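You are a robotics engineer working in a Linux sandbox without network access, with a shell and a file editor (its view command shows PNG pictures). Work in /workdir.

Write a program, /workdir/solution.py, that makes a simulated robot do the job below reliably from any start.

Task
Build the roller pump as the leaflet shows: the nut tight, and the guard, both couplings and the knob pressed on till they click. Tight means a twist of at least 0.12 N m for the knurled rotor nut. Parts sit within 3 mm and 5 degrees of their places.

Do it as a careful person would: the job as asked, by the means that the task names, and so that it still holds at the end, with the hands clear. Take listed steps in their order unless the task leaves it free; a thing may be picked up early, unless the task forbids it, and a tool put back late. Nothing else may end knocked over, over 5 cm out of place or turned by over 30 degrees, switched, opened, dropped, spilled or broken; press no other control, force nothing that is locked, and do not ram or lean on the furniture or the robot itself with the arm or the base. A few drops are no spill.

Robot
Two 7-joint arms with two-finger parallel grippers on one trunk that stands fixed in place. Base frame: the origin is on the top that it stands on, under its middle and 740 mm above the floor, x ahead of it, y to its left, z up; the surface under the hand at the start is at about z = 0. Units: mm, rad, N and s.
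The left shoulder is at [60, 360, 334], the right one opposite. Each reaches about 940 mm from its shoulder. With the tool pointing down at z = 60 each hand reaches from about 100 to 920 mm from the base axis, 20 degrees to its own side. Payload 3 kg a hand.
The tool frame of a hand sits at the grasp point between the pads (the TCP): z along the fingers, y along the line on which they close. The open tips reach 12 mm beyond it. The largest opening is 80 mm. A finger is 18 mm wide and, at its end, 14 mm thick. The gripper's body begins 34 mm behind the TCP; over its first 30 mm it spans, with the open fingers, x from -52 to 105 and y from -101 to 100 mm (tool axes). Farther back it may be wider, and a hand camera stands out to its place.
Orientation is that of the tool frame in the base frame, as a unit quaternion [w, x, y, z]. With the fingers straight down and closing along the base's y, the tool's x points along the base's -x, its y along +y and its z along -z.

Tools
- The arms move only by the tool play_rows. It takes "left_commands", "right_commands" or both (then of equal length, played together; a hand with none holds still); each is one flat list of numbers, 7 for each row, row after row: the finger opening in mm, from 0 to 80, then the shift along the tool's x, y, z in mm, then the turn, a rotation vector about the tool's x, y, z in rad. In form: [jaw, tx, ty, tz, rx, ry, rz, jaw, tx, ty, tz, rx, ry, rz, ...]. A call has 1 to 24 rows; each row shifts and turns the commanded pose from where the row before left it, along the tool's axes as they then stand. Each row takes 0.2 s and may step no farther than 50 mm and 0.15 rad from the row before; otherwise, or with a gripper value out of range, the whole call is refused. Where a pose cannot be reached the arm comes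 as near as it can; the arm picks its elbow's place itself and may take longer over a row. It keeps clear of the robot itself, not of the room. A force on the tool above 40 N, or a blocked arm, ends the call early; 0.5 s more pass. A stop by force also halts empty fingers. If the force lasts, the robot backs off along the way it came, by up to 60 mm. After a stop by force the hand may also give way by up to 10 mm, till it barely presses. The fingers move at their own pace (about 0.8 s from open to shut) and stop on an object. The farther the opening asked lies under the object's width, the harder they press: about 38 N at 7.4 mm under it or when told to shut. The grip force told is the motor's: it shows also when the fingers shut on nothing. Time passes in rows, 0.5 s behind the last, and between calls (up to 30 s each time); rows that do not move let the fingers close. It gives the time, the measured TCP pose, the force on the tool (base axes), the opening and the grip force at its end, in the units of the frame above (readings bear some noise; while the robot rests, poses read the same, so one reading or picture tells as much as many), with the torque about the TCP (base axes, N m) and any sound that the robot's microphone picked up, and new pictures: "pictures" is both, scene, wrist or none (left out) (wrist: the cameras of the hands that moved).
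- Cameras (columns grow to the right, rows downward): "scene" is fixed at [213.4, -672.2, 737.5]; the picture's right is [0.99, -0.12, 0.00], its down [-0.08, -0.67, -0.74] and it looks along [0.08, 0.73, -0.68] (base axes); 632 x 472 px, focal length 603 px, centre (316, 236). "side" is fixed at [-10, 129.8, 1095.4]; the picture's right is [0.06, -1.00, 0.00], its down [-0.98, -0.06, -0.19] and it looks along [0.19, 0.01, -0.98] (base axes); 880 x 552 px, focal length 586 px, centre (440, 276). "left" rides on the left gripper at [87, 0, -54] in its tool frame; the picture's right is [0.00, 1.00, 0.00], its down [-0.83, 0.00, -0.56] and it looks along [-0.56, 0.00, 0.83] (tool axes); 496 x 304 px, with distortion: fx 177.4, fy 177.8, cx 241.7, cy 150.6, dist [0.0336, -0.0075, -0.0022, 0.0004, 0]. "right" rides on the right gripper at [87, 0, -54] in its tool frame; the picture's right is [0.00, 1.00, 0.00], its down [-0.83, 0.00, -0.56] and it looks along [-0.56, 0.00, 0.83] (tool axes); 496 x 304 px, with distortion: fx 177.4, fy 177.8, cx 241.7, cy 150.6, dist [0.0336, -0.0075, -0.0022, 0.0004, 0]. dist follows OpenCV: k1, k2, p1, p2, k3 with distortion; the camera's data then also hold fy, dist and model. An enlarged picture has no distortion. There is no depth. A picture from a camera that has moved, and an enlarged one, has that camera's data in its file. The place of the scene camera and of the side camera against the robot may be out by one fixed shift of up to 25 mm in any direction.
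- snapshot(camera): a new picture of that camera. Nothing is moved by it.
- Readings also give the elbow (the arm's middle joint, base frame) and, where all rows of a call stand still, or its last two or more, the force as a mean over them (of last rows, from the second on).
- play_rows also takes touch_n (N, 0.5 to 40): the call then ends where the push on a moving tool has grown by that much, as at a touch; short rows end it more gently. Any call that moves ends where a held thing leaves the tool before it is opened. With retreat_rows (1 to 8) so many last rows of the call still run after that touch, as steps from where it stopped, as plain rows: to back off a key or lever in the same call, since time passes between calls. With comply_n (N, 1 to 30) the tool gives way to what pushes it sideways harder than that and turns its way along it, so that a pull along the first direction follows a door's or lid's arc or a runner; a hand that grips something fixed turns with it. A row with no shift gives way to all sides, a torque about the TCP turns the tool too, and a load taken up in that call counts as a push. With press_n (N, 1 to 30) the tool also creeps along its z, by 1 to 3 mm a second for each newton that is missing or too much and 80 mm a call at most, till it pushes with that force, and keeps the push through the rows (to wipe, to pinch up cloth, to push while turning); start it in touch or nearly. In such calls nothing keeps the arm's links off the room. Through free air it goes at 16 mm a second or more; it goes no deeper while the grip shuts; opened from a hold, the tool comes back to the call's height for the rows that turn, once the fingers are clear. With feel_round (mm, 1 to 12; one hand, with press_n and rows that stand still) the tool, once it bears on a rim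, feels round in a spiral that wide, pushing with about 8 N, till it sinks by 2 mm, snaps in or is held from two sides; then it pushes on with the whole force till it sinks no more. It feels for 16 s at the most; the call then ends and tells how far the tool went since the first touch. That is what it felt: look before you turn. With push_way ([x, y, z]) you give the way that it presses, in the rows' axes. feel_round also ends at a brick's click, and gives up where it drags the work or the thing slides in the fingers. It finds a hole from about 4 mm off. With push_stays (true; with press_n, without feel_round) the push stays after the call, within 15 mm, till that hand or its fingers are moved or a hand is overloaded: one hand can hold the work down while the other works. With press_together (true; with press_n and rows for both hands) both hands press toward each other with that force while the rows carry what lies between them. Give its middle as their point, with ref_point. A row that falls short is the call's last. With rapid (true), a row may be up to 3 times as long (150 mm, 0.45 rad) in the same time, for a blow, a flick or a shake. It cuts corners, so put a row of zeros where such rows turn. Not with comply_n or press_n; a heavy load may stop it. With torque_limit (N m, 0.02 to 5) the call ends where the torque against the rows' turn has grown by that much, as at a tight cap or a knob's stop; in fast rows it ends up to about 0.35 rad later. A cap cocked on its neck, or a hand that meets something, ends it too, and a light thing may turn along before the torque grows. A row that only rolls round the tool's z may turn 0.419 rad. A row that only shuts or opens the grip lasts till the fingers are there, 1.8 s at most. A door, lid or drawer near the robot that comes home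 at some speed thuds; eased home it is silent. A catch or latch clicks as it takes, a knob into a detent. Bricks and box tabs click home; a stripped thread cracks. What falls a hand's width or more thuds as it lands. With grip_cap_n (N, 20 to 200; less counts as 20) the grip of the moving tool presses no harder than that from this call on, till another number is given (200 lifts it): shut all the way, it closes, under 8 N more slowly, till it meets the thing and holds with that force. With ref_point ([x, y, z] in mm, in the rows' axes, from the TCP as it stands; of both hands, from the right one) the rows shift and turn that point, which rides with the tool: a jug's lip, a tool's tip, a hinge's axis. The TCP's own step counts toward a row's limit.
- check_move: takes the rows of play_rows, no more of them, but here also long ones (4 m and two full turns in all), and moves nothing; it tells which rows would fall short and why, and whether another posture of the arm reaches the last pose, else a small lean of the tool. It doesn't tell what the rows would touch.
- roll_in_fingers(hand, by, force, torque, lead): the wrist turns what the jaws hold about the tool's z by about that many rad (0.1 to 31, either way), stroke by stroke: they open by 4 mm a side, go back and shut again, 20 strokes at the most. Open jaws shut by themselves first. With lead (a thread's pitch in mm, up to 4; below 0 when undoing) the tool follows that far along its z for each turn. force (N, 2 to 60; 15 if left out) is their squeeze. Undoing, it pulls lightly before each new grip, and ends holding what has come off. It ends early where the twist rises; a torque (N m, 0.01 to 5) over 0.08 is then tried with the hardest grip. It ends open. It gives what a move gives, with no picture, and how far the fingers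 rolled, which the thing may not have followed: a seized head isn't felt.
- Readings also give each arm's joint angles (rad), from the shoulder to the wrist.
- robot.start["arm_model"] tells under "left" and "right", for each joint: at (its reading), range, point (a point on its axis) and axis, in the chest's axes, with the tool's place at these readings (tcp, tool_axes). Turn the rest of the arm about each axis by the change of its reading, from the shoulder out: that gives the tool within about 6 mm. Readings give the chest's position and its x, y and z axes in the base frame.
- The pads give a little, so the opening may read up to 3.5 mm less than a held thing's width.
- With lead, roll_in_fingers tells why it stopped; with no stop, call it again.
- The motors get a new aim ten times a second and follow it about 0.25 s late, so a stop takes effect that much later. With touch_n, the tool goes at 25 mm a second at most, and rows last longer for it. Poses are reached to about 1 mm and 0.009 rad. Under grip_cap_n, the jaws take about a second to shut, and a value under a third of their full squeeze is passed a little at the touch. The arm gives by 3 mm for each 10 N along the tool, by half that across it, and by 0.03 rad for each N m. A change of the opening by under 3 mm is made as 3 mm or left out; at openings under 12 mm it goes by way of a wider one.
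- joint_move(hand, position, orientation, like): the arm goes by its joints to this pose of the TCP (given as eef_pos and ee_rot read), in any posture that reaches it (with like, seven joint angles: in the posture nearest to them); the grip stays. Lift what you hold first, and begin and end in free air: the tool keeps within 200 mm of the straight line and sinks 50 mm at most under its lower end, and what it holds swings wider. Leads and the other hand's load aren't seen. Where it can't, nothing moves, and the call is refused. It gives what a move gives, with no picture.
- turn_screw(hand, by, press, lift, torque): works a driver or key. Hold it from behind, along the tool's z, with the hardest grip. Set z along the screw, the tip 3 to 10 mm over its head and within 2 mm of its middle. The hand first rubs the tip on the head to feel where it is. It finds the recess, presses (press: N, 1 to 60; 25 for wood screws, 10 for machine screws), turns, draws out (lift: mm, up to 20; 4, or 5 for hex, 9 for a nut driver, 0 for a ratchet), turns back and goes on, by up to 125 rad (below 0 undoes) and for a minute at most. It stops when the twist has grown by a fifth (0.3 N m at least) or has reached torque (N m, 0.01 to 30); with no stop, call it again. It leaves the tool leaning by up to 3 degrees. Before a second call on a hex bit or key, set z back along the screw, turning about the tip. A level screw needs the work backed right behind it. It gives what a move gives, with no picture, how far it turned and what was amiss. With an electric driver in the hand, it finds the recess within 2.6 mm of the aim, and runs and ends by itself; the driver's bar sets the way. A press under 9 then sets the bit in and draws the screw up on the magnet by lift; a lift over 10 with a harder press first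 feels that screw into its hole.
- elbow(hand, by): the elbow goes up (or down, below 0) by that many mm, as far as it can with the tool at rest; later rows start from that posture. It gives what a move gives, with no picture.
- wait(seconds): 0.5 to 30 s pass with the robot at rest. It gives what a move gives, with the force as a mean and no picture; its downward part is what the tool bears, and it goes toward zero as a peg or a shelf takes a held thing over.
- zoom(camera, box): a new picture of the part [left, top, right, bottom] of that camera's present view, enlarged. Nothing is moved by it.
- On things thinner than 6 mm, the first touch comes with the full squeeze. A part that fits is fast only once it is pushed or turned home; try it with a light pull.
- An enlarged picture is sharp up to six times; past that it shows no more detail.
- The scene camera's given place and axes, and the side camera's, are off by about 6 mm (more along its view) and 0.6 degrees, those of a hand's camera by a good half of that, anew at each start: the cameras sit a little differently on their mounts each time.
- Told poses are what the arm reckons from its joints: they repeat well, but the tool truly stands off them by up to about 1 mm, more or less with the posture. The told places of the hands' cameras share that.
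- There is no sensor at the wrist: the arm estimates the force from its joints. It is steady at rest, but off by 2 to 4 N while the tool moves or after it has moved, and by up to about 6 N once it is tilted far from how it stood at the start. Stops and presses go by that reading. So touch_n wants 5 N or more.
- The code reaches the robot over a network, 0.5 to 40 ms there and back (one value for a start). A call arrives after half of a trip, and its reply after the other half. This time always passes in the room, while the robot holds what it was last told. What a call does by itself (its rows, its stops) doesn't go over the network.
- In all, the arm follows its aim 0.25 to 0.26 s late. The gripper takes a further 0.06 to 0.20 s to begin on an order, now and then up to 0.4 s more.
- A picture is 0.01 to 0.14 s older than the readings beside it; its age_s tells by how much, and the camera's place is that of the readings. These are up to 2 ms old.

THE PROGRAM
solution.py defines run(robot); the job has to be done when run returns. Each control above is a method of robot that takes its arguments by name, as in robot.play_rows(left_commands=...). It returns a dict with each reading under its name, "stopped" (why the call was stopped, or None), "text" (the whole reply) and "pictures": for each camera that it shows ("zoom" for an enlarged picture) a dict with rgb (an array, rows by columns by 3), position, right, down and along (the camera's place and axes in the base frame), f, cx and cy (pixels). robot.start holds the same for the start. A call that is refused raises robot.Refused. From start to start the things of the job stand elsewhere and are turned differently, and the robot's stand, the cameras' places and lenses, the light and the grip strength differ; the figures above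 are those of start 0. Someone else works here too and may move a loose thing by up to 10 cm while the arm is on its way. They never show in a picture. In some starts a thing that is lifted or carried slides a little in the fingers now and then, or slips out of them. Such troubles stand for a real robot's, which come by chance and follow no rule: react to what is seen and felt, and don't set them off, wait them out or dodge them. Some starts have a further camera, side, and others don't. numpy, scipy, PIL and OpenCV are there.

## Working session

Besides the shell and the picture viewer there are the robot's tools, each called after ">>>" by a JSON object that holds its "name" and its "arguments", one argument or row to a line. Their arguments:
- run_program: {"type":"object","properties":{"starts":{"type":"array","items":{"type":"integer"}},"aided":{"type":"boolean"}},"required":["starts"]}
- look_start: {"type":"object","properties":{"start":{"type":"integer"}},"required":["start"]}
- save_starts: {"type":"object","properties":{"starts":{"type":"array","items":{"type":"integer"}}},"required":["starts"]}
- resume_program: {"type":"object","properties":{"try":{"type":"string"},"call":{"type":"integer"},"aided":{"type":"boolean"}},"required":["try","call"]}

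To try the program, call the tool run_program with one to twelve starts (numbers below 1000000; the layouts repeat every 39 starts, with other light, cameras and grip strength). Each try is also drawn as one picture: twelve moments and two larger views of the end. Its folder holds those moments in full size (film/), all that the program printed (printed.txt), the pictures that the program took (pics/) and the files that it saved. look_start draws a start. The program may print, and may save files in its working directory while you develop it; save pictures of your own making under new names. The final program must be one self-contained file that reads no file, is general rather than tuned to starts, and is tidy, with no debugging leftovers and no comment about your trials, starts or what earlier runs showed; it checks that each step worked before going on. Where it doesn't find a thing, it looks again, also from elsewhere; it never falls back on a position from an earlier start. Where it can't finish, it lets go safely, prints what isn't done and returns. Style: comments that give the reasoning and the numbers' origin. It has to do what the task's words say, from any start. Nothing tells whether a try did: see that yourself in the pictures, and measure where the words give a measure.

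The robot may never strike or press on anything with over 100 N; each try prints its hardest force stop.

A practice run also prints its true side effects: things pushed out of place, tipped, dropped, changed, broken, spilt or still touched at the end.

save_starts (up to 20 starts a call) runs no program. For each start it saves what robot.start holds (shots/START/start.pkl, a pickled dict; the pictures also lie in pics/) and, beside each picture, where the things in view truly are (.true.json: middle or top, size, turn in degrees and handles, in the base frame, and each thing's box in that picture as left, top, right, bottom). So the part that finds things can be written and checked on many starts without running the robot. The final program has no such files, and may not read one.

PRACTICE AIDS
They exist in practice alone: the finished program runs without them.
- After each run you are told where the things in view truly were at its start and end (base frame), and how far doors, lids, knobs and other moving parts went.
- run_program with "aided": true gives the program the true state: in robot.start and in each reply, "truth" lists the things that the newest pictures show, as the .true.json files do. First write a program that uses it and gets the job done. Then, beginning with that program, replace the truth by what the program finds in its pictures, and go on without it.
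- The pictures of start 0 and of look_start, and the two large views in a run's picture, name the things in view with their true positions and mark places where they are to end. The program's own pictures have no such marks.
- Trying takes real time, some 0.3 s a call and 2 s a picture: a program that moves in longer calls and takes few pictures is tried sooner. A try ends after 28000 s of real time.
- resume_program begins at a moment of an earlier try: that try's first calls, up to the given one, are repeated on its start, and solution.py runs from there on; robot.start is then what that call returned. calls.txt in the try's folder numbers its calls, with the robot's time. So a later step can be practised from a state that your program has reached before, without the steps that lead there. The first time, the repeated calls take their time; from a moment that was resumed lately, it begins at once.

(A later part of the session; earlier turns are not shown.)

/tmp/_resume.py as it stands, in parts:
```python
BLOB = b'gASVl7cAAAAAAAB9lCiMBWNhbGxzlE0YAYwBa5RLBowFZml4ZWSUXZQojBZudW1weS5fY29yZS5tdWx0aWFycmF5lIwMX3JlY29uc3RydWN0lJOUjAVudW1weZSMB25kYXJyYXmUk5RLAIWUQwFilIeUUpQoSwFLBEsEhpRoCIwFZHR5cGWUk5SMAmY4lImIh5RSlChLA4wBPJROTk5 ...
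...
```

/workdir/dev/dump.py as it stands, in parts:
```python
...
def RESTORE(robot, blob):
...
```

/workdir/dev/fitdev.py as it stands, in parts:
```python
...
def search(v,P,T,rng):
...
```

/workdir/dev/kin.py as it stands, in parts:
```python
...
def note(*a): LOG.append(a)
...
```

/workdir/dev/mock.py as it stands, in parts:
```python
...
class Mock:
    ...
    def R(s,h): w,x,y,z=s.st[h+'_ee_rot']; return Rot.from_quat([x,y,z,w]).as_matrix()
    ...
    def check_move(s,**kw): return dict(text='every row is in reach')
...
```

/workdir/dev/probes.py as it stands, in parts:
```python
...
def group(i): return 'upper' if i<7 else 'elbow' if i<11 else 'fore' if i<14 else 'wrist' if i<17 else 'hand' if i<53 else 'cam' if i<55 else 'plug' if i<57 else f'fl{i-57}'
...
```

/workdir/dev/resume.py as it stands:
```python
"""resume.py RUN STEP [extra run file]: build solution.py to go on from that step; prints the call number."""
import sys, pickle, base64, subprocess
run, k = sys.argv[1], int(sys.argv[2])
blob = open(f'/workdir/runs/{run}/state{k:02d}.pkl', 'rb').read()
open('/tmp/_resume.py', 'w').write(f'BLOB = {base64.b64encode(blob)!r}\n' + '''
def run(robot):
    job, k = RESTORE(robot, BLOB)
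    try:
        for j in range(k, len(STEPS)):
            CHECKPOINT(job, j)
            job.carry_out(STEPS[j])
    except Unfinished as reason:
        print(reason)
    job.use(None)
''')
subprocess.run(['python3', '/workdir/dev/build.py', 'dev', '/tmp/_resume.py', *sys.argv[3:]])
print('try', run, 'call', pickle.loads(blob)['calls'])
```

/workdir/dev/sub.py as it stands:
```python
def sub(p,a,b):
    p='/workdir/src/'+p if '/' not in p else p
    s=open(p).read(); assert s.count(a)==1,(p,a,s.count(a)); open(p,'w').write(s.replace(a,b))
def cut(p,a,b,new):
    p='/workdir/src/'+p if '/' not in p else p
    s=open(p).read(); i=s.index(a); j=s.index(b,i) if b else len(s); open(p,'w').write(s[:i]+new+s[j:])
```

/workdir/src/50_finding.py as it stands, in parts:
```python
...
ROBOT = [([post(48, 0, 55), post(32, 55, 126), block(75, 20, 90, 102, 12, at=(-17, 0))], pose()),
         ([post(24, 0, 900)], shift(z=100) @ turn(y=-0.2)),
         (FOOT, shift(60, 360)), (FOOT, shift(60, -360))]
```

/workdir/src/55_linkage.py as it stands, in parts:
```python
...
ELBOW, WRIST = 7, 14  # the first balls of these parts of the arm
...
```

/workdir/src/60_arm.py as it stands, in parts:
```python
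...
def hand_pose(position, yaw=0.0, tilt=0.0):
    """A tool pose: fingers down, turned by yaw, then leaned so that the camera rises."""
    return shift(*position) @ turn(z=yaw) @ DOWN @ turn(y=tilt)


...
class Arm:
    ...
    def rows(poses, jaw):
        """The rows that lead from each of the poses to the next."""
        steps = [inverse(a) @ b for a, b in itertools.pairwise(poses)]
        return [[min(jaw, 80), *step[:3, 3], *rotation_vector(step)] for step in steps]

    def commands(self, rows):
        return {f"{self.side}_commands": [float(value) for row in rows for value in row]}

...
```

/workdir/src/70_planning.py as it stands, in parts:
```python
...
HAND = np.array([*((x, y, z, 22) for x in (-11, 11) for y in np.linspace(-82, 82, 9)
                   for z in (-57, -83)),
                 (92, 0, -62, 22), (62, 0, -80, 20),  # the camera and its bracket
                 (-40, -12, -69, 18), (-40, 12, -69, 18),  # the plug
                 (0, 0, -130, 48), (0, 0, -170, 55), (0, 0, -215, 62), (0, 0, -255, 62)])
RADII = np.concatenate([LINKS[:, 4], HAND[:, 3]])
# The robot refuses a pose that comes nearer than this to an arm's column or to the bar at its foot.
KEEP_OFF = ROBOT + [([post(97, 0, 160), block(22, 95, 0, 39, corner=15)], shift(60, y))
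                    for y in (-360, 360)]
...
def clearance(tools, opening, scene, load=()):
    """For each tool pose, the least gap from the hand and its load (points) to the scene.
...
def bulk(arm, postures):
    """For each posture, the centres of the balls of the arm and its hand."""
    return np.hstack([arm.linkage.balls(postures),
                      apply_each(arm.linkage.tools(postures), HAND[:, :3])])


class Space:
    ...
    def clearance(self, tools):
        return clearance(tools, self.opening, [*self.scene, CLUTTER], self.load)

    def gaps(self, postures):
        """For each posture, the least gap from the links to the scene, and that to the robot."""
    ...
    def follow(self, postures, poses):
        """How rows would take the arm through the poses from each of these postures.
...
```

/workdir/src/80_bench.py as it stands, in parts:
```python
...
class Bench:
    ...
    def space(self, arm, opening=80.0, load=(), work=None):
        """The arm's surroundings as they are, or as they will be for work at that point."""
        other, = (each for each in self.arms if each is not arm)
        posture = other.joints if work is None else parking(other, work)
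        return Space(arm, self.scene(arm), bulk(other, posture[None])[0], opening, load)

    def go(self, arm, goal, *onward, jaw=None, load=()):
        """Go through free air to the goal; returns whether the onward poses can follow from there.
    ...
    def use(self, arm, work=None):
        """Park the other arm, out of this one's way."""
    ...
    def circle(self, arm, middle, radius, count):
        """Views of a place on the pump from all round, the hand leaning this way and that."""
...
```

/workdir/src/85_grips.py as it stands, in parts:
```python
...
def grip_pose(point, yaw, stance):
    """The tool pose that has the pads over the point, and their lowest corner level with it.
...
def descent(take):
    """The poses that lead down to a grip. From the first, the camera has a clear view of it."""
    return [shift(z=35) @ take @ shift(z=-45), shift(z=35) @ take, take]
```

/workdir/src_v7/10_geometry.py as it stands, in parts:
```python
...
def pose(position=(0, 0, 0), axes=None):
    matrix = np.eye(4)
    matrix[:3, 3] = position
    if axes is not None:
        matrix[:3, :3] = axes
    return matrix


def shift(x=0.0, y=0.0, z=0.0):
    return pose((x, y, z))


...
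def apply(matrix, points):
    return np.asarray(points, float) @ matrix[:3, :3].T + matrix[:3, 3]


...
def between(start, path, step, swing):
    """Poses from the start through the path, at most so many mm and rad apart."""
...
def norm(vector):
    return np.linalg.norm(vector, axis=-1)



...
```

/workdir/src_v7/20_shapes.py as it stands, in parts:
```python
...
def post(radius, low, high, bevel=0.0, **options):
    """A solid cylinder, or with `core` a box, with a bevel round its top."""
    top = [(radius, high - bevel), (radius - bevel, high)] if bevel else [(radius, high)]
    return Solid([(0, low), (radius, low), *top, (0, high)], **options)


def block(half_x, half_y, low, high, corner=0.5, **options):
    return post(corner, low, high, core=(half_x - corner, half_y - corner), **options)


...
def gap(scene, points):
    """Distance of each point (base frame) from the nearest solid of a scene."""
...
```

```bash
cd /workdir && cat dev/dump.py | head -70; grep -n "" runs/043_start8/trace.txt | sed -n 1,24p | cut -c1-260
```

```text
import pickle, time, os, sys
np.set_printoptions(precision=2, suppress=True, linewidth=200)
_DUMPS = [0]; TAG = ['']; _T0 = time.time(); STATE = {}
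def DUMP(arm, view, picture, **extra):
    _DUMPS[0] += 1
    pickle.dump(dict(picture=picture, tool=view.tool, mount=arm.camera.mount, told=arm.camera.told, side=arm.side, width=arm.width, tag=TAG[0], joints=arm.joints, **STATE, **extra), open(f'v{_DUMPS[0]:03d}.pkl', 'wb'))
    view.number = _DUMPS[0]
def note(*args):
    args = [f'{a:.2f}' if isinstance(a, float) else a for a in args]
    with open('log.txt', 'a') as f: print(f'[{time.time() - _T0:.0f}s v{_DUMPS[0]}]', *args, file=f)
def SHORT(text):
    return ' | '.join(l.strip() for l in text.split('\n') if l.strip() and not l.startswith(('left_', 'right_', 'chest', 'clock')))[:420]
import re as _re
def SHORT(text):
    text = _re.sub(r"(left|right) joints allow a turn[^\n]*", '', text)
    text = _re.sub(r"stops so far[^\n]*", '', text)
    text = _re.sub(r"; the commanded pose [^\n]*", '', text).replace('the force on the tool changed by as much as was asked', 'touch').replace('stopped in row', 'stop')
    return ' | '.join(l.strip() for l in text.split('\n') if l.strip() and not l.startswith(('left_', 'right_', 'chest', 'clock')))[:300]
class Proxy:
    def __init__(self, robot):
        self._robot, self.calls, self.start, self.Refused = robot, 0, robot.start, robot.Refused
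    def __getattr__(self, name):
        def call(**kw):
            self.calls += 1
            reply = getattr(self._robot, name)(**kw)
            text = SHORT(reply['text'])
            if name not in ('zoom', 'check_move', 'snapshot') and text:
                side = kw.get('hand') or ('left' if 'left_commands' in kw else 'right')
                note(f'    #{self.calls}', name, reply.get(side + '_eef_pos'), text)
            if name not in ('zoom', 'check_move', 'snapshot'):
                side = kw.get('hand') or ('left' if 'left_commands' in kw else 'right')
                rows = np.reshape(kw.get(side + '_commands', [0] * 7), (-1, 7))
                with open('trace.txt', 'a') as f: print(self.calls, name[:4], side[0], len(rows), rows[:, 1:4].sum(0), reply[side + '_eef_pos'], 'F', reply.get(side + '_mean force', reply[side + '_force']), 'w', reply[side + '_gripper_width'], rows[-1, 0].round(1), 'q', np.round(reply[side + '_joint angles'], 2), text[:90], file=f)
            if name == 'check_move' and STATE.get('why') and 'fall short' in text: note('    check', text)
            return reply
        return call
def CHECKPOINT(job, k):
    things = lambda ts: [(t.kind.name, t.place, t.score) for t in ts]
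    state = dict(calls=job.robot.calls, k=k, fixed=[p for _, p in job.fixed[1:]], base=[job.base[a] for a in job.arms], loose=things(job.loose), built=things(job.built), bare=job.bare, busy=job.busy and job.busy.side,
                 arms=[dict(mount=a.camera.mount, told=a.camera.told, aim=a.aim, jaw=a.jaw) for a in job.arms], start=job.robot.start and {
                     **{n: v for n, v in job.robot.start.items() if n != 'pictures'}, 'pictures': {s: {**job.robot.start['pictures'][s], 'rgb': np.zeros((304, 496, 0))} for s in ('left', 'right')}})
    pickle.dump(state, open(f'state{k:02d}.pkl', 'wb'))
def RESTORE(robot, blob):
    import base64
    state = pickle.loads(base64.b64decode(blob)); proxy = Proxy(robot); proxy.start = state['start']; proxy.calls = state['calls']
    job = Job(proxy); kinds = {k.name: k for k in [base, *PARTS]}
    reply = proxy.wait(seconds=0.5)
    job.fixed = [wall(state['fixed'])] + [(LEAFLET, p) for p in state['fixed']]
    job.loose, job.built = ([Thing(kinds[n], p, s) for n, p, s in state[key]] for key in ('loose', 'built'))
    for arm, b, a in zip(job.arms, state['base'], state['arms']):
        job.base[arm] = b; arm.note(reply); arm.camera.mount, arm.camera.told, arm.aim, arm.jaw = a['mount'], a['told'], a['aim'], a['jaw']
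    job.errand = job.arms[0], job.arms[0].aim; job.bare = state.get('bare'); job.busy = next((a for a in job.arms if a.side == state.get('busy')), None)
    return job, state['k']
1:281 wait r 1 [0 0 0] [268.6, -446.0, 314.0] F [1.29, -2.56, -0.54] w 49.9 0 q [-1.21 -0.16  1.8   2.89 -0.95  2.08 -2.26] 
2:282 play r 1 [0. 0. 0.] [268.6, -446.0, 314.1] F [1.29, -2.55, -0.58] w 49.9 50.0 q [-1.21 -0.16  1.8   2.89 -0.95  2.08 -2.26] 
3:283 join r 1 [0 0 0] [246.1, -497.9, 283.0] F [-0.4, -1.0, -0.8] w 49.9 0 q [-1.16 -0.17  1.3   2.74 -0.73  1.9  -1.66] 
4:284 join r 1 [0 0 0] [255.8, -547.0, 272.7] F [-0.3, -1.3, -1.6] w 49.9 0 q [-1.15 -0.26  0.84  2.59 -0.49  1.67 -1.11] 
5:285 join r 1 [0 0 0] [269.8, -635.3, 310.7] F [-1.3, -0.2, -0.9] w 49.9 0 q [-1.15 -0.33  0.4   2.44 -0.25  1.46 -0.55] 
6:286 join r 1 [0 0 0] [215.5, -759.9, 404.1] F [0.0, 0.1, 1.1] w 49.9 0 q [-1.2  -0.4   0.    2.3  -0.    1.25  0.  ] 
7:287 play r 2 [0. 0. 0.] [215.6, -760.3, 403.2] F [0.1, 0.13, 1.36] w 49.9 50.0 q [-1.2  -0.4   0.    2.3  -0.    1.25  0.  ] 
8:288 play l 1 [0. 0. 0.] [465.4, 151.6, 279.9] F [0.66, -1.48, -1.43] w 36.0 36.0 q [ 0.42 -0.21  0.05  2.45  0.01  0.9  -0.18] 
9:289 join l 1 [0 0 0] [288.5, 90.5, 316.3] F [0.1, -1.4, -1.0] w 36.0 0 q [ 0.88 -0.44 -0.02  2.53  0.02  1.28 -0.14] 
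10:290 join l 1 [0 0 0] [130.9, 126.4, 348.4] F [-0.6, -2.2, -1.6] w 36.0 0 q [ 1.34 -0.68 -0.12  2.61  0.03  1.66 -0.1 ] 
11:291 join l 1 [0 0 0] [45.6, 227.3, 376.9] F [0.9, -1.4, -1.1] w 36.0 0 q [ 1.82 -0.9  -0.21  2.69  0.03  2.04 -0.07] 
12:292 join l 1 [0 0 0] [-44.2, 155.6, 401.1] F [0.7, -1.1, -0.6] w 36.0 0 q [ 1.84 -1.05  0.34  2.69 -0.06  1.58  0.22] 
13:293 join l 1 [0 0 0] [-199.0, 159.5, 423.4] F [1.5, -0.5, 0.4] w 36.0 0 q [ 1.85 -1.19  0.91  2.7  -0.16  1.11  0.48] 
14:294 join l 1 [0 0 0] [-126.4, 124.5, 255.4] F [-0.7, -0.6, 0.9] w 36.0 0 q [ 1.99 -0.54  0.42  2.75 -0.12  1.17  0.25] 
15:295 join l 1 [0 0 0] [-10.4, 218.5, 100.4] F [-0.3, -1.5, -1.7] w 36.0 0 q [ 1.92  0.1   0.14  2.8  -0.04  1.24  0.  ] 
16:296 play l 2 [-16.78  -0.    10.78] [-10.4, 218.7, 80.5] F [1.0, -1.6, -1.2] w 36.0 36.0 q [ 2.01  0.18  0.05  2.79 -0.04  1.17  0.  ] 
17:298 play l 6 [ 50.49   0.   -32.42] [-10.1, 218.4, 139.9] F [0.8, -0.5, -1.9] w 36.0 36.0 q [ 1.99 -0.05  0.07  2.82 -0.02  1.37 -0.01] 
18:301 play l 2 [ 19.23   0.   -12.35] [-10.3, 218.5, 163.1] F [-0.6, -2.8, -1.3] w 36.0 36.0 q [ 1.99 -0.13  0.08  2.82 -0.02  1.45 -0.02] 
19:302 join l 1 [0 0 0] [-10.6, 217.8, 100.6] F [0.7, -2.3, 0.9] w 36.0 0 q [ 1.96  0.1   0.09  2.8  -0.04  1.24  0.  ] 
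20:303 play l 2 [-16.78  -0.    10.78] [-10.7, 218.2, 80.6] F [1.1, -0.9, 0.3] w 36.0 36.0 q [ 1.96  0.18  0.1   2.79 -0.05  1.18  0.01] 
21:305 play l 6 [ 50.49   0.   -32.42] [-9.9, 218.9, 140.5] F [-0.4, -1.9, -1.0] w 36.0 36.0 q [ 1.94 -0.05  0.12  2.82 -0.02  1.37 -0.02] 
22:308 play l 2 [ 19.1    0.   -12.27] [-10.2, 218.6, 163.1] F [1.0, -0.8, -1.6] w 36.0 36.0 q [ 1.94 -0.13  0.13  2.82 -0.01  1.45 -0.03] 
23:309 join l 1 [0 0 0] [-10.4, 217.7, 100.1] F [1.7, -0.6, 0.5] w 36.0 0 q [ 1.92  0.11  0.14  2.8  -0.04  1.24  0.01] 
24:310 play l 2 [-16.78  -0.    10.78] [-10.8, 218.4, 80.4] F [0.7, -1.6, -0.4] w 36.0 36.0 q [ 1.99  0.18  0.06  2.79 -0.04  1.17  0.01] 
```

```bash
cd /workdir && cat > dev/x_nut.py <<'E'
def run(robot):
    job, k = RESTORE(robot, BLOB)
    arm = job.arms[0]; arm.aim = arm.tool; arm.jaw = 36
    sp = job.space(arm, 36)
    out = []
    for st in [(0.7, 0, 0), (0.85, 0, 0), (0.85, 5, 0), (1.0, 0, 4), (1.0, 5, 4), (1.0, 5, 0), (1.1, 5, 6), (1.1, 8, 6)]:
        for yaw in np.arange(3.8, 4.7, 0.1):
            take = grip_pose((12.3, 257.5, 3), yaw, st); d = descent(take)
            poses = between(arm.aim, d[:2], 1000, 3) + between(d[1], d[2:], 4, 3)[1:]
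            text = robot.check_move(**arm.commands(arm.rows(poses, 36)))['text']
            m = re.search(r'\(row (\d+): ([^;]*)', text)
            track, _ = sp.follow(arm.joints[None], between(arm.aim, d, 10, .1))
            kk = int(m.group(1)) if m else len(poses) - 1
            q = sp.follow(arm.joints[None], between(arm.aim, poses[1:kk + 1], 10, .1))[0][-1]
            B = bulk(arm, q)[0]; ko = gap(KEEP_OFF, B) - RADII; ko[:ELBOW] = 999
            note(st, '%.1f' % yaw, 'row', kk, 'of', len(poses) - 1, m and m.group(2)[-22:], 'body %.0f ko %.0f ball %d' % (sp.gaps(q)[1][0], ko.min(), ko.argmin()), q[0].round(2))
E
python3 dev/resume.py 041_start8 6 dev/x_nut.py
```

```text
try 041_start8 call 280
```

>>> {"name": "resume_program", "arguments": {
  "try": "043_start8",
  "call": 296
}}

```text
start 8: the program ran to its end; ended at 433 s after 81 calls; force stops 0; side effects: none; picture: runs/044_start8/film.png
truly, at the start (base frame, mm): pump rotor middle [161.0, 52.0, 16.0], turned 14.0 degrees; nylon roller middle [254.0, 33.0, 9.0], turned -67.0 degrees; nylon roller middle [278.0, -81.0, 9.0], turned -131.0 degrees; nylon roller middle [252.0, 309.0, 9.0], turned 25.0 degrees; nylon roller middle [291.0, 181.0, 9.0], turned 92.0 degrees; rotor plate middle [361.0, 225.0, 4.0], turned 32.0 degrees; hose cassette middle [292.0, -202.0, 25.0], turned 171.0 degrees; knurled rotor nut middle [11.0, 256.0, 7.0], turned -16.0 degrees; rotor guard middle [202.0, -531.0, 12.0], turned -112.0 degrees; inlet coupling middle [321.0, -387.0, 9.0], turned 27.0 degrees; outlet coupling middle [306.0, 70.0, 9.0], turned -30.0 degrees; speed knob middle [40.0, -229.0, 9.0], turned 152.0 degrees; pump leaflet middle [521.0, -116.0, 133.0], turned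 -90.0 degrees
truly, at the end (base frame, mm): pump rotor middle [175.0, -78.0, 64.0], turned 91.0 degrees; nylon roller middle [192.0, -95.0, 65.0], turned -162.0 degrees; nylon roller middle [158.0, -96.0, 65.0], turned -101.0 degrees; nylon roller middle [191.0, -61.0, 65.0], turned 145.0 degrees; nylon roller middle [158.0, -62.0, 65.0], turned 154.0 degrees; rotor plate middle [175.0, -79.0, 78.0], turned 1.0 degrees; hose cassette middle [292.0, -202.0, 25.0], turned 171.0 degrees; knurled rotor nut middle [11.0, 256.0, 7.0], turned -16.0 degrees; rotor guard middle [202.0, -531.0, 12.0], turned -112.0 degrees; inlet coupling middle [321.0, -387.0, 9.0], turned 27.0 degrees; outlet coupling middle [306.0, 70.0, 9.0], turned -30.0 degrees; speed knob middle [40.0, -229.0, 9.0], turned 152.0 degrees; thumb nut middle [260.0, 405.0, 9.0], turned 90.0 degrees; thumb nut middle [260.0, 470.0, 9.0], turned 90.0 degrees; filtered sample flask middle [190.0, -855.0, 9.0], turned -95.0 degrees; pond sample flask middle [90.0, -855.0, 9.0], turned -86.0 degrees
```

```bash
cd /workdir && cut -d']' -f2- runs/044_start8/log.txt | cut -c1-130 | grep -v '#'
```

```text
 (0.7, 0, 0) 3.8 row 1 of 11  meet the robot's body body 23 ko 23 ball 35 [ 2.11 -0.14  0.16  3.04 -0.15  0.92 -0.09]
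 (0.7, 0, 0) 3.9 row 1 of 11  meet the robot's body body 20 ko 20 ball 53 [ 2.08 -0.14  0.13  3.04 -0.12  0.92 -0.07]
 (0.7, 0, 0) 4.0 row 1 of 11 (1 is at the shoulder) body 18 ko 18 ball 53 [ 2.06 -0.13  0.1   3.04 -0.09  0.92 -0.05]
 (0.7, 0, 0) 4.1 row 2 of 11 (1 is at the shoulder) body -2 ko -2 ball 53 [ 2.01  0.    0.06  3.04 -0.1   0.74 -0.01]
 (0.7, 0, 0) 4.2 row 2 of 11 (1 is at the shoulder) body -4 ko -4 ball 53 [ 1.99  0.    0.04  3.04 -0.05  0.74 -0.  ]
 (0.7, 0, 0) 4.3 row 2 of 11 (1 is at the shoulder) body -4 ko -4 ball 53 [1.97 0.   0.02 3.04 0.01 0.74 0.  ]
 (0.7, 0, 0) 4.4 row 2 of 11 (1 is at the shoulder) body -8 ko -8 ball 60 [1.96 0.   0.   3.04 0.07 0.74 0.  ]
 (0.7, 0, 0) 4.5 row 1 of 11  meet the robot's body body -21 ko -21 ball 60 [ 1.92 -0.13 -0.03  3.04  0.08  0.93  0.03]
 (0.7, 0, 0) 4.6 row 1 of 11  meet the robot's body body -21 ko -21 ball 60 [ 1.89 -0.13 -0.06  3.04  0.11  0.92  0.05]
 (0.7, 0, 0) 4.7 row 1 of 11  meet the robot's body body -14 ko -14 ball 60 [ 1.86 -0.14 -0.09  3.04  0.15  0.92  0.07]
 (0.85, 0, 0) 3.8 row 1 of 11  meet the robot's body body 15 ko 15 ball 35 [ 2.12  0.02  0.16  2.94 -0.18  1.03 -0.04]
 (0.85, 0, 0) 3.9 row 1 of 11  meet the robot's body body 24 ko 24 ball 35 [ 2.09  0.03  0.13  2.93 -0.15  1.03 -0.03]
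 (0.85, 0, 0) 4.0 row 2 of 11  meet the robot's body body -17 ko -17 ball 53 [ 2.05  0.12  0.08  3.   -0.16  0.87  0.01]
 (0.85, 0, 0) 4.1 row 2 of 11  meet the robot's body body -17 ko -17 ball 53 [ 2.02  0.12  0.06  3.   -0.1   0.87  0.01]
 (0.85, 0, 0) 4.2 row 2 of 11  meet the robot's body body -17 ko -17 ball 53 [ 2.    0.12  0.04  2.99 -0.05  0.87  0.01]
 (0.85, 0, 0) 4.3 row 2 of 11  meet the robot's body body -17 ko -17 ball 53 [1.97 0.12 0.02 2.99 0.01 0.87 0.  ]
 (0.85, 0, 0) 4.4 row 1 of 11  meet the robot's body body -37 ko -37 ball 60 [ 1.94  0.03 -0.01  2.92  0.05  1.04  0.01]
 (0.85, 0, 0) 4.5 row 1 of 11  meet the robot's body body -51 ko -51 ball 60 [ 1.91  0.03 -0.03  2.92  0.08  1.04  0.02]
 (0.85, 0, 0) 4.6 row 1 of 11  meet the robot's body body -50 ko -50 ball 60 [ 1.88  0.03 -0.06  2.93  0.12  1.03  0.03]
 (0.85, 0, 0) 4.7 row 1 of 11  meet the robot's body body -37 ko -37 ball 60 [ 1.85  0.02 -0.09  2.94  0.16  1.03  0.04]
 (0.85, 5, 0) 3.8 row 1 of 11  meet the robot's body body 19 ko 19 ball 35 [ 2.12  0.03  0.16  2.93 -0.18  1.03 -0.04]
 (0.85, 5, 0) 3.9 row 2 of 11  meet the robot's body body -12 ko -12 ball 53 [ 2.07  0.13  0.11  2.99 -0.21  0.88  0.01]
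 (0.85, 5, 0) 4.0 row 2 of 11  meet the robot's body body -12 ko -12 ball 53 [ 2.05  0.13  0.08  2.98 -0.16  0.88  0.01]
 (0.85, 5, 0) 4.1 row 2 of 11  meet the robot's body body -12 ko -12 ball 53 [ 2.02  0.13  0.06  2.98 -0.1   0.88  0.01]
 (0.85, 5, 0) 4.2 row 2 of 11  meet the robot's body body -12 ko -12 ball 53 [ 2.    0.13  0.04  2.98 -0.05  0.88  0.01]
 (0.85, 5, 0) 4.3 row 2 of 11  meet the robot's body body -12 ko -12 ball 53 [1.97 0.13 0.02 2.98 0.01 0.88 0.  ]
 (0.85, 5, 0) 4.4 row 1 of 11  meet the robot's body body -40 ko -40 ball 60 [ 1.94  0.04 -0.01  2.9   0.04  1.04  0.01]
 (0.85, 5, 0) 4.5 row 1 of 11  meet the robot's body body -55 ko -55 ball 60 [ 1.91  0.04 -0.03  2.91  0.08  1.04  0.02]
 (0.85, 5, 0) 4.6 row 1 of 11  meet the robot's body body -55 ko -55 ball 60 [ 1.88  0.04 -0.06  2.91  0.12  1.04  0.03]
 (0.85, 5, 0) 4.7 row 1 of 11  meet the robot's body body -40 ko -40 ball 60 [ 1.85  0.03 -0.09  2.92  0.16  1.03  0.03]
 (1.0, 0, 4) 3.8 row 1 of 11  meet the robot's body body 22 ko 22 ball 35 [ 2.13  0.16  0.16  2.83 -0.2   1.16 -0.01]
 (1.0, 0, 4) 3.9 row 2 of 11  meet the robot's body body -5 ko -5 ball 35 [ 2.09  0.22  0.11  2.91 -0.21  1.02  0.02]
 (1.0, 0, 4) 4.0 row 2 of 11  meet the robot's body body -0 ko -0 ball 53 [ 2.06  0.22  0.08  2.9  -0.15  1.02  0.02]
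 (1.0, 0, 4) 4.1 row 2 of 11  meet the robot's body body 0 ko 0 ball 53 [ 2.03  0.22  0.06  2.9  -0.1   1.02  0.01]
 (1.0, 0, 4) 4.2 row 2 of 11  meet the robot's body body 0 ko 0 ball 53 [ 2.    0.22  0.04  2.89 -0.05  1.02  0.01]
 (1.0, 0, 4) 4.3 row 2 of 11  meet the robot's body body -6 ko -6 ball 60 [1.97 0.22 0.02 2.89 0.   1.02 0.01]
 (1.0, 0, 4) 4.4 row 1 of 11  meet the robot's body body -42 ko -42 ball 60 [ 1.94  0.17 -0.01  2.81  0.04  1.17  0.01]
 (1.0, 0, 4) 4.5 row 1 of 11  meet the robot's body body -67 ko -67 ball 60 [ 1.91  0.17 -0.04  2.81  0.08  1.16  0.01]
 (1.0, 0, 4) 4.6 row 1 of 11  meet the robot's body body -77 ko -77 ball 60 [ 1.87  0.17 -0.06  2.82  0.12  1.16  0.01]
 (1.0, 0, 4) 4.7 row 1 of 11  meet the robot's body body -53 ko -53 ball 60 [ 1.84  0.16 -0.09  2.82  0.16  1.16  0.01]
 (1.0, 5, 4) 3.8 row 2 of 11  meet the robot's body body -10 ko -10 ball 35 [ 2.12  0.22  0.13  2.9  -0.25  1.03  0.03]
 (1.0, 5, 4) 3.9 row 2 of 11  meet the robot's body body -1 ko -1 ball 35 [ 2.09  0.23  0.11  2.89 -0.2   1.03  0.02]
 (1.0, 5, 4) 4.0 row 2 of 11  meet the robot's body body 5 ko 5 ball 53 [ 2.06  0.23  0.09  2.89 -0.15  1.03  0.02]
 (1.0, 5, 4) 4.1 row 2 of 11  meet the robot's body body 5 ko 5 ball 53 [ 2.03  0.23  0.06  2.88 -0.1   1.03  0.01]
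 (1.0, 5, 4) 4.2 row 2 of 11  meet the robot's body body 5 ko 5 ball 53 [ 2.    0.23  0.04  2.88 -0.05  1.03  0.01]
 (1.0, 5, 4) 4.3 row 2 of 11  meet the robot's body body -8 ko -8 ball 60 [1.97 0.23 0.02 2.88 0.   1.03 0.01]
 (1.0, 5, 4) 4.4 row 1 of 11  meet the robot's body body -42 ko -42 ball 60 [ 1.94  0.18 -0.01  2.79  0.04  1.17  0.01]
 (1.0, 5, 4) 4.5 row 1 of 11  meet the robot's body body -68 ko -68 ball 60 [ 1.91  0.18 -0.04  2.79  0.08  1.17  0.01]
 (1.0, 5, 4) 4.6 row 1 of 11  meet the robot's body body -79 ko -79 ball 60 [ 1.87  0.17 -0.06  2.8   0.12  1.17  0.01]
 (1.0, 5, 4) 4.7 row 1 of 11  meet the robot's body body -54 ko -54 ball 60 [ 1.84  0.17 -0.09  2.81  0.16  1.16  0.01]
 (1.0, 5, 0) 3.8 row 2 of 11  meet the robot's body body -10 ko -10 ball 35 [ 2.12  0.24  0.13  2.89 -0.26  1.01  0.03]
 (1.0, 5, 0) 3.9 row 2 of 11  meet the robot's body body -1 ko -1 ball 35 [ 2.09  0.24  0.1   2.89 -0.21  1.02  0.03]
 (1.0, 5, 0) 4.0 row 2 of 11  meet the robot's body body 4 ko 4 ball 53 [ 2.06  0.25  0.08  2.88 -0.15  1.02  0.02]
 (1.0, 5, 0) 4.1 row 2 of 11  meet the robot's body body 4 ko 4 ball 53 [ 2.03  0.25  0.06  2.88 -0.1   1.02  0.02]
 (1.0, 5, 0) 4.2 row 2 of 11  meet the robot's body body 4 ko 4 ball 53 [ 2.    0.25  0.04  2.88 -0.05  1.02  0.01]
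 (1.0, 5, 0) 4.3 row 2 of 11  meet the robot's body body -7 ko -7 ball 60 [1.97 0.25 0.02 2.88 0.   1.02 0.01]
 (1.0, 5, 0) 4.4 row 1 of 11  meet the robot's body body -41 ko -41 ball 60 [ 1.94  0.19 -0.01  2.79  0.04  1.16  0.01]
 (1.0, 5, 0) 4.5 row 1 of 11  meet the robot's body body -67 ko -67 ball 60 [ 1.91  0.19 -0.04  2.79  0.08  1.16  0.01]
 (1.0, 5, 0) 4.6 row 1 of 11  meet the robot's body body -80 ko -80 ball 60 [ 1.87  0.19 -0.06  2.8   0.12  1.16  0.01]
 (1.0, 5, 0) 4.7 row 1 of 11  meet the robot's body body -54 ko -54 ball 60 [ 1.84  0.19 -0.09  2.8   0.16  1.15  0.01]
 (1.1, 5, 6) 3.8 row 2 of 11  meet the robot's body body -7 ko -7 ball 35 [ 2.13  0.3   0.13  2.83 -0.25  1.12  0.04]
 (1.1, 5, 6) 3.9 row 2 of 11  meet the robot's body body 3 ko 3 ball 35 [ 2.1   0.3   0.11  2.83 -0.2   1.12  0.03]
 (1.1, 5, 6) 4.0 row 2 of 11  meet the robot's body body 12 ko 12 ball 35 [ 2.07  0.3   0.09  2.82 -0.15  1.13  0.02]
 (1.1, 5, 6) 4.1 row 2 of 11  meet the robot's body body 16 ko 16 ball 53 [ 2.03  0.3   0.06  2.82 -0.1   1.13  0.02]
 (1.1, 5, 6) 4.2 row 2 of 11  meet the robot's body body 15 ko 15 ball 60 [ 2.    0.3   0.04  2.81 -0.05  1.13  0.01]
 (1.1, 5, 6) 4.3 row 2 of 11  meet the robot's body body -8 ko -8 ball 60 [1.97 0.3  0.02 2.81 0.   1.13 0.01]
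 (1.1, 5, 6) 4.4 row 1 of 11  meet the robot's body body -34 ko -34 ball 60 [ 1.94  0.27 -0.01  2.72  0.04  1.26  0.  ]
 (1.1, 5, 6) 4.5 row 1 of 11  meet the robot's body body -57 ko -57 ball 60 [ 1.9   0.27 -0.04  2.72  0.08  1.25  0.  ]
 (1.1, 5, 6) 4.6 row 1 of 11  meet the robot's body body -70 ko -70 ball 60 [ 1.87  0.27 -0.06  2.73  0.12  1.25  0.  ]
 (1.1, 5, 6) 4.7 row 1 of 11  meet the robot's body body -56 ko -56 ball 59 [ 1.83  0.26 -0.09  2.73  0.16  1.25  0.  ]
 (1.1, 8, 6) 3.8 row 2 of 11  meet the robot's body body -4 ko -4 ball 35 [ 2.13  0.3   0.13  2.82 -0.24  1.13  0.04]
 (1.1, 8, 6) 3.9 row 2 of 11  meet the robot's body body 6 ko 6 ball 35 [ 2.1   0.3   0.11  2.82 -0.19  1.13  0.03]
 (1.1, 8, 6) 4.0 row 2 of 11  meet the robot's body body 15 ko 15 ball 35 [ 2.07  0.3   0.09  2.81 -0.15  1.13  0.02]
 (1.1, 8, 6) 4.1 row 2 of 11  meet the robot's body body 19 ko 19 ball 53 [ 2.03  0.3   0.06  2.81 -0.1   1.13  0.02]
 (1.1, 8, 6) 4.2 row 2 of 11  meet the robot's body body 15 ko 15 ball 60 [ 2.    0.3   0.04  2.81 -0.05  1.13  0.01]
 (1.1, 8, 6) 4.3 row 2 of 11  meet the robot's body body -8 ko -8 ball 60 [1.97 0.3  0.02 2.81 0.   1.13 0.01]
 (1.1, 8, 6) 4.4 row 1 of 11  meet the robot's body body -33 ko -33 ball 59 [ 1.94  0.27 -0.01  2.71  0.04  1.26  0.  ]
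 (1.1, 8, 6) 4.5 row 1 of 11  meet the robot's body body -56 ko -56 ball 60 [ 1.9   0.27 -0.04  2.71  0.08  1.26  0.  ]
 (1.1, 8, 6) 4.6 row 1 of 11  meet the robot's body body -69 ko -69 ball 59 [ 1.87  0.27 -0.06  2.72  0.12  1.26  0.  ]
 (1.1, 8, 6) 4.7 row 1 of 11  meet the robot's body body -58 ko -58 ball 59 [ 1.83  0.27 -0.09  2.72  0.16  1.25  0.  ]
```

```bash
cd /workdir && export OMP_NUM_THREADS=1 && cat > /tmp/t11.py <<'E'
__name__='x'
exec(open('/workdir/dev/probes.py').read())
import matplotlib; matplotlib.use('Agg')
E
python3 -c "import matplotlib" 2>&1 | tail -1; cat > /tmp/t11.py <<'E'
__name__='x'
exec(open('/workdir/dev/probes.py').read())
from scipy.optimize import minimize
free,hit=[],[]
for p in P:
    if p['k']<1 or p['kind']=='mast': continue
    B=bulk(ARMS[p['side']],p['Q'])[:,ELBOW:]; s=np.sign(p['target'][1]); B=(B-[60,360*s,0])*[1,s,1]
    free+=list(B[max(p['k']-6,0):p['k']][::-1][::2])
    if p['why'] and 'body' in p['why']: hit.append(B[p['k']])
free,hit=np.array(free),np.array(hit); R=RADII[ELBOW:]; print(len(free),len(hit))
def seg(B,a,b):
    a,b=np.array(a,float),np.array(b,float); t=np.clip((B-a)@(b-a)/((b-a)@(b-a)+1e-9),0,1); return norm(B-a-t[...,None]*(b-a))
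def fitm(model,x0,name):
    g=lambda x,B:(model(x,B)-R).min(1)
    loss=lambda x: 0.4*np.log1p((np.maximum(-g(x,free),0)/3)**2).sum()+np.log1p((np.maximum(g(x,hit),0)/3)**2).sum()
    x=np.array(x0,float)
    for _ in range(2): r=minimize(loss,x,method='Powell',options=dict(xtol=0.01,ftol=1e-3)); x=r.x
    print(name,loss(np.array(x0,float)).round(),r.fun.round(),x.round(0),'free',np.percentile(g(x,free),[0,5,10,25]).round(),'hit',np.percentile(g(x,hit),[75,90,95,100]).round()); return x
fitm(lambda x,B: gap([([post(x[0],0,x[1])],pose())],B),[97,160],'post')
fitm(lambda x,B: seg(B,(x[0],0,x[1]),(x[2],0,x[3]))-x[4],[-80,50,0,70,100],'capsule')
fitm(lambda x,B: np.minimum(seg(B,(x[0],0,x[1]),(x[2],0,x[3]))-x[4],seg(B,(0,0,x[5]),(0,0,333))-x[6]),[-80,50,0,70,100,150,75],'2 capsules')
fitm(lambda x,B: gap([([block(x[0],x[1],0,x[2],corner=max(1,min(x[4],x[1]-1,x[0]-1)),at=(x[3],0)),post(x[5],0,334)],pose())],B),[130,97,160,-35,60,60],'box')
# where the hits lie
im=np.full((700,1400,3),255,np.uint8)
for B in hit:
    g=gap(KEEP_OFF,B+[60,360,0])-R; i=g.argmin(); c=(0,0,255) if g[i]>5 else (0,160,0) if g[i]>-10 else (255,0,0)
    cv2.circle(im,(int(350+1.5*B[i,0]),int(350-1.5*B[i,1])),3+int(R[i]>30)*3,c,-1); cv2.circle(im,(int(1050+1.5*B[i,0]),int(650-1.5*B[i,2])),3+int(R[i]>30)*3,c,-1)
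cv2.circle(im,(350,350),int(1.5*119),(0,0,0)); cv2.imwrite('view/m.png',im)
E
python3 /tmp/t11.py
```

```text
ModuleNotFoundError: No module named 'matplotlib'
1835 379
post 202.0 196.0 [ 98. 169.] free [-25.  -2.   2.  10.] hit [-1.  4. 13. 87.]
capsule 323.0 203.0 [-80. 242.  -2.  98. 103.] free [-31.  -4.  -0.   9.] hit [-1.  3.  9. 73.]
2 capsules 288.0 154.0 [-73. 124.   3. 100.  99. 150.  65.] free [-23.  -3.   0.  10.] hit [-1.  3.  6. 48.]
box 284.0 133.0 [128.  93. 157. -33.  84.  65.] free [-23.  -2.   1.  10.] hit [-1.  2.  4. 48.]
```

View /workdir/view/m.png

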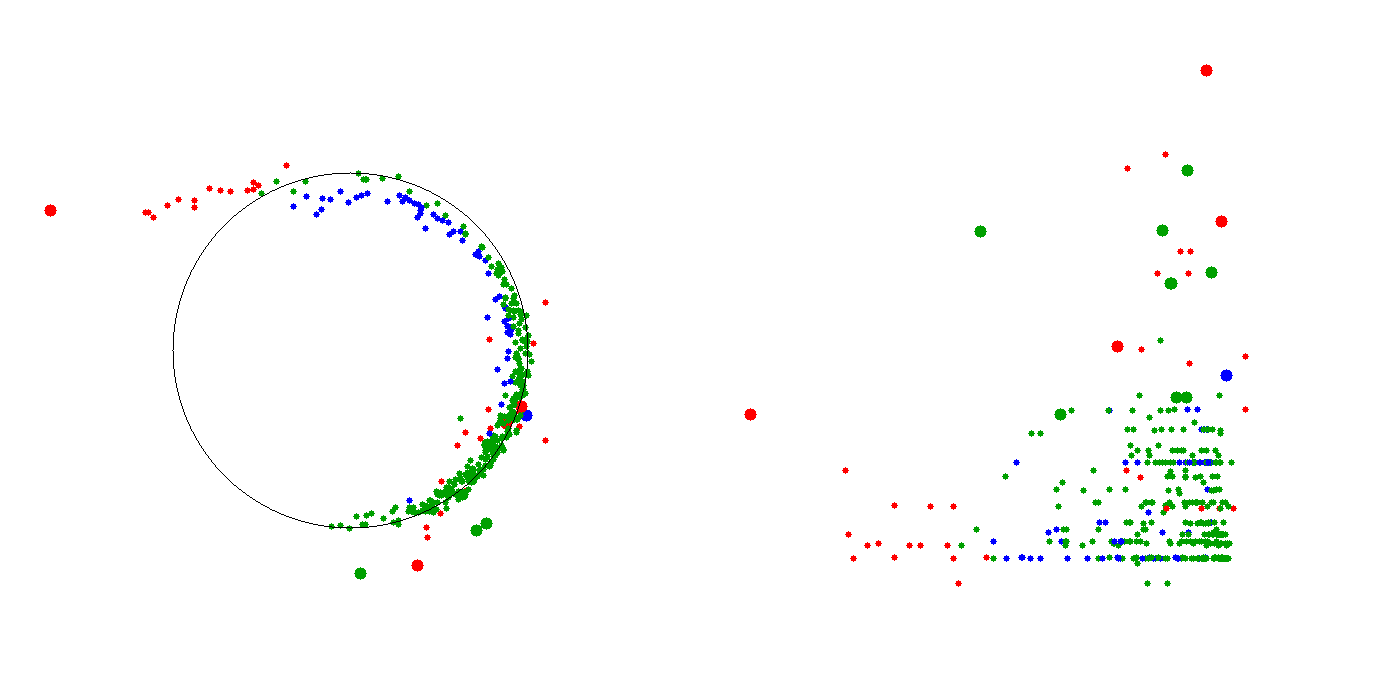

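```bash
cd /workdir && python3 - <<'E'
exec(open('dev/sub.py').read())
cut('70_planning.py','# The robot refuses a pose','CLUTTER','''# The robot refuses a pose that comes nearer than this to the foot or the column of either arm.
KEEP_OFF = ROBOT + [([block(128, 94, 0, 158, corner=85, at=(-33, 0)), post(65, 0, 334)], shift(60, y))
                    for y in (-360, 360)]
''')
E
cat > dev/x_nut.py <<'E'
def run(robot):
    job, k = RESTORE(robot, BLOB)
    for arm in job.arms:
        job.use(arm, np.array([12, 257, 7.]))
        job.go(arm, hand_pose((300, 150, 200)), jaw=36)
        seen = set()
        for tilt in (-0.65, -0.55, -0.45, 0.85, 1.0, 1.1, 1.2):
            for back in (0, 4, 8, 12):
                line = ''
                for off in np.arange(-0.6, 0.61, 0.15):
                    take = grip_pose((11, 256, 3), (1.57 if tilt < 0 else 4.71) + off, (tilt, back, 3))
                    text = robot.check_move(**arm.commands(arm.rows(between(arm.aim, [take], 1000, 3), 36)))['text']
                    key = re.sub(r'[-\d.]+', '', text.split(';')[-1])
                    if key not in seen: seen.add(key); note('TEXT', text[:400])
                    ko = (gap(KEEP_OFF, apply(take, HAND[:, :3])) - HAND[:, 3]).min()
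                    line += ' %s%3.0f' % ('R' if 'fall short' not in text else '.' if 'no clear' in text else 'P', ko)
                note(arm.side[0], '%5.2f' % tilt, '%2d' % back, line, 'table %.0f' % clearance([take], 36, [])[0])
E
python3 dev/resume.py 041_start8 6 dev/x_nut.py
```

```text
try 041_start8 call 280
```

>>> {"name": "resume_program", "arguments": {
  "try": "041_start8",
  "call": 280
}}

```text
start 8: the program ran to its end; ended at 435 s after 529 calls; force stops 0; side effects: none; picture: runs/045_start8/film.png
truly, at the start (base frame, mm): pump rotor middle [161.0, 52.0, 16.0], turned 14.0 degrees; nylon roller middle [254.0, 33.0, 9.0], turned -67.0 degrees; nylon roller middle [278.0, -81.0, 9.0], turned -131.0 degrees; nylon roller middle [252.0, 309.0, 9.0], turned 25.0 degrees; nylon roller middle [291.0, 181.0, 9.0], turned 92.0 degrees; rotor plate middle [361.0, 225.0, 4.0], turned 32.0 degrees; hose cassette middle [292.0, -202.0, 25.0], turned 171.0 degrees; knurled rotor nut middle [11.0, 256.0, 7.0], turned -16.0 degrees; rotor guard middle [202.0, -531.0, 12.0], turned -112.0 degrees; inlet coupling middle [321.0, -387.0, 9.0], turned 27.0 degrees; outlet coupling middle [306.0, 70.0, 9.0], turned -30.0 degrees; speed knob middle [40.0, -229.0, 9.0], turned 152.0 degrees; pump leaflet middle [521.0, -116.0, 133.0], turned -90.0 degrees
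truly, at the end (base frame, mm): pump rotor middle [175.0, -78.0, 64.0], turned 91.0 degrees; nylon roller middle [158.0, -96.0, 65.0], turned -101.0 degrees; nylon roller middle [191.0, -61.0, 65.0], turned 145.0 degrees; nylon roller middle [158.0, -62.0, 65.0], turned 154.0 degrees; rotor plate middle [175.0, -79.0, 78.0], turned 1.0 degrees; hose cassette middle [292.0, -202.0, 25.0], turned 171.0 degrees; knurled rotor nut middle [11.0, 256.0, 7.0], turned -16.0 degrees; rotor guard middle [202.0, -531.0, 12.0], turned -112.0 degrees; inlet coupling middle [321.0, -387.0, 9.0], turned 27.0 degrees; outlet coupling middle [306.0, 70.0, 9.0], turned -30.0 degrees; speed knob middle [40.0, -229.0, 9.0], turned 152.0 degrees; thumb nut middle [260.0, 405.0, 9.0], turned 90.0 degrees; pump leaflet middle [521.0, -116.0, 133.0], turned -90.0 degrees; thumb nut middle [260.0, 470.0, 9.0], turned 90.0 degrees; reading knob middle [335.0, 490.0, 9.0], turned 90.0 degrees; meter cover middle [305.0, 700.0, 23.0], turned -90.0 degrees
```

```bash
cd /workdir && cut -d']' -f2- runs/045_start8/log.txt | cut -c1-300 | grep -v '#'
```

```text
    swing right 0.00 0.00 4
    go left [300. 150. 200.] 2.58 rows
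    swing left 0.00 20.00 2
 TEXT left hand would fall short: row 1 (row 1: joint 2, 4 at its end (1 is at the shoulder); short by 280.0 mm and 0.908 rad; no clear posture reaches the last pose from here)
 TEXT left hand would fall short: row 1 (row 1: joint 2, 4 at its end (1 is at the shoulder); short by 272.0 mm and 1.065 rad; no clear posture reaches the last pose from here; it does with the tool turned by [0.506, -0.157, 0.0] rad about the base axes)
 l -0.65  0  .-16 . -6 . -0 .  2 .  4 .  2 . -6 .-19 .-31 table -7
 l -0.65  4  .-12 . -2 .  3 .  6 .  8 .  6 . -2 .-15 .-28 table -7
 TEXT left hand would fall short: row 1 (row 1: joint 2, 4 at its end (1 is at the shoulder); short by 257.0 mm and 1.222 rad; another posture of the arm reaches the last pose)
 l -0.65  8  . -8 .  2 .  7 .  8 P 12 P 10 .  2 .-11 .-24 table -7
 l -0.65 12  . -4 .  6 P 10 P  4 P  9 P 14 .  6 . -7 .-20 table -7
 l -0.55  0  .-22 .-11 . -8 . -6 . -4 . -6 .-12 .-24 .-37 table 4
 l -0.55  4  .-18 . -7 . -4 . -2 . -0 . -2 . -8 .-20 .-33 table 4
 l -0.55  8  .-14 . -3 . -1 .  2 .  4 .  2 . -4 .-16 .-29 table 4
 l -0.55 12  .-10 .  1 .  3 .  6 .  8 .  6 .  0 .-12 .-25 table 4
 l -0.45  0  .-27 .-17 .-16 .-14 .-13 .-14 .-17 .-30 .-42 table 15
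 l -0.45  4  .-23 .-14 .-12 .-10 . -9 .-10 .-13 .-26 .-39 table 15
 l -0.45  8  .-19 .-10 . -8 . -7 . -5 . -7 . -9 .-22 .-35 table 15
 l -0.45 12  .-16 . -7 . -5 . -3 . -1 . -3 . -5 .-18 .-31 table 15
 l  0.85  0  .-22 .-23 .-23 .-24 .-24 .-24 .-23 .-23 .-22 table 18
 l  0.85  4  .-18 .-19 .-20 .-26 .-21 .-20 .-20 .-19 .-19 table 18
 l  0.85  8  .-15 .-15 .-16 .-29 .-25 .-16 .-16 .-16 .-15 table 18
 l  0.85 12  .-12 P-12 P-19 .-33 .-29 .-12 .-12 .-12 .-12 table 18
 l  1.00  0  . -8 . -8 P-22 .-43 .-41 P-20 . -7 . -8 .-15 table 6
 l  1.00  4  . -5 P -4 P-24 .-47 .-45 P-21 P -3 . -4 .-11 table 6
 l  1.00  8  . -1 P -0 P-26 .-51 .-48 P-23 P  0 P -0 . -7 table 6
 TEXT every row is in reach
 l  1.00 12  P  2 P  2 .-28 .-54 .-51 R-24 P  1 P  3 . -3 table 6
 l  1.10  0  .  1 .-17 .-25 .-53 .-55 .-39 P-17 .  2 .-11 table -3
 l  1.10  4  .  4 P-19 .-27 .-56 .-58 .-40 P-18 .  6 . -7 table -3
 l  1.10  8  P  3 P-21 .-28 .-59 .-61 .-41 P-18 P 10 . -3 table -3
 l  1.10 12  P  2 P-22 .-28 .-61 .-64 .-42 P-19 P 10 .  1 table -3
 l  1.20  0  . -6 P-38 .-51 .-63 .-75 .-53 P-33 .  2 . -8 table -12
 l  1.20  4  P -7 P-40 .-52 .-64 .-77 .-53 P-33 P  3 . -4 table -12
 l  1.20  8  P -7 P-42 .-53 .-65 .-77 .-53 P-33 P  3 .  0 table -12
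 l  1.20 12  P -8 P-43 .-53 .-66 .-77 .-53 P-33 P  4 .  4 table -12
    swing left 19.45 0.00 2
    go right [300. 150. 200.] 0.00 ('swing', array([ 1.13,  0.22, -0.  ,  2.15,  0.  ,  0.77,  1.13]))
    swing right 0.00 20.00 4
 TEXT right hand would fall short: row 1 (row 1: the arm would meet the robot's body; short by 189.0 mm and 0.611 rad; no clear posture reaches the last pose from here)
 TEXT right hand would fall short: row 1 (row 1: the arm would meet the robot's body; short by 182.0 mm and 0.716 rad; no clear posture reaches the last pose from here; it does with the tool turned by [0.506, -0.157, 0.0] rad about the base axes)
 r -0.65  0  .-16 . -6 . -0 .  2 .  4 .  2 . -6 .-19 .-31 table -7
 r -0.65  4  .-12 . -2 .  3 .  6 .  8 .  6 . -2 .-15 .-28 table -7
 TEXT right hand would fall short: row 1 (row 1: the arm would meet the robot's body; short by 161.0 mm and 0.768 rad; another posture of the arm reaches the last pose)
 TEXT every row is in reach
 r -0.65  8  . -8 .  2 .  7 .  8 P 12 R 10 .  2 .-11 .-24 table -7
 r -0.65 12  . -4 .  6 P 10 P  4 R  9 R 14 R  6 . -7 .-20 table -7
 r -0.55  0  .-22 .-11 . -8 . -6 . -4 . -6 .-12 .-24 .-37 table 4
 r -0.55  4  .-18 . -7 . -4 . -2 . -0 . -2 . -8 .-20 .-33 table 4
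 r -0.55  8  .-14 . -3 . -1 .  2 .  4 .  2 . -4 .-16 .-29 table 4
 r -0.55 12  .-10 .  1 .  3 .  6 .  8 P  6 .  0 .-12 .-25 table 4
 r -0.45  0  .-27 .-17 .-16 .-14 .-13 .-14 .-17 .-30 .-42 table 15
 r -0.45  4  .-23 .-14 .-12 .-10 . -9 .-10 .-13 .-26 .-39 table 15
 r -0.45  8  .-19 .-10 . -8 . -7 . -5 . -7 . -9 .-22 .-35 table 15
 r -0.45 12  .-16 . -7 . -5 . -3 . -1 . -3 . -5 .-18 .-31 table 15
 r  0.85  0  .-22 .-23 .-23 .-24 .-24 .-24 .-23 .-23 .-22 table 18
 r  0.85  4  .-18 .-19 .-20 .-26 .-21 .-20 .-20 .-19 .-19 table 18
 r  0.85  8  .-15 .-15 .-16 .-29 .-25 .-16 .-16 .-16 .-15 table 18
 r  0.85 12  P-12 P-12 P-19 .-33 .-29 .-12 .-12 .-12 .-12 table 18
 r  1.00  0  . -8 . -8 P-22 .-43 .-41 .-20 . -7 . -8 .-15 table 6
 r  1.00  4  . -5 P -4 P-24 .-47 .-45 .-21 P -3 . -4 .-11 table 6
 r  1.00  8  . -1 P -0 P-26 .-51 .-48 .-23 P  0 . -0 . -7 table 6
 r  1.00 12  P  2 P  2 .-28 .-54 .-51 .-24 P  1 P  3 . -3 table 6
 r  1.10  0  .  1 .-17 .-25 .-53 .-55 .-39 P-17 .  2 .-11 table -3
 r  1.10  4  .  4 P-19 .-27 .-56 .-58 .-40 P-18 .  6 . -7 table -3
 r  1.10  8  P  3 P-21 .-28 .-59 .-61 .-41 P-18 P 10 . -3 table -3
 r  1.10 12  P  2 P-22 .-28 .-61 .-64 .-42 P-19 P 10 .  1 table -3
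 r  1.20  0  . -6 .-38 .-51 .-63 .-75 .-53 P-33 .  2 . -8 table -12
 r  1.20  4  P -7 .-40 .-52 .-64 .-77 .-53 P-33 P  3 . -4 table -12
 r  1.20  8  P -7 .-42 .-53 .-65 .-77 .-53 P-33 P  3 .  0 table -12
 r  1.20 12  P -8 .-43 .-53 .-66 .-77 .-53 P-33 P  4 .  4 table -12
```

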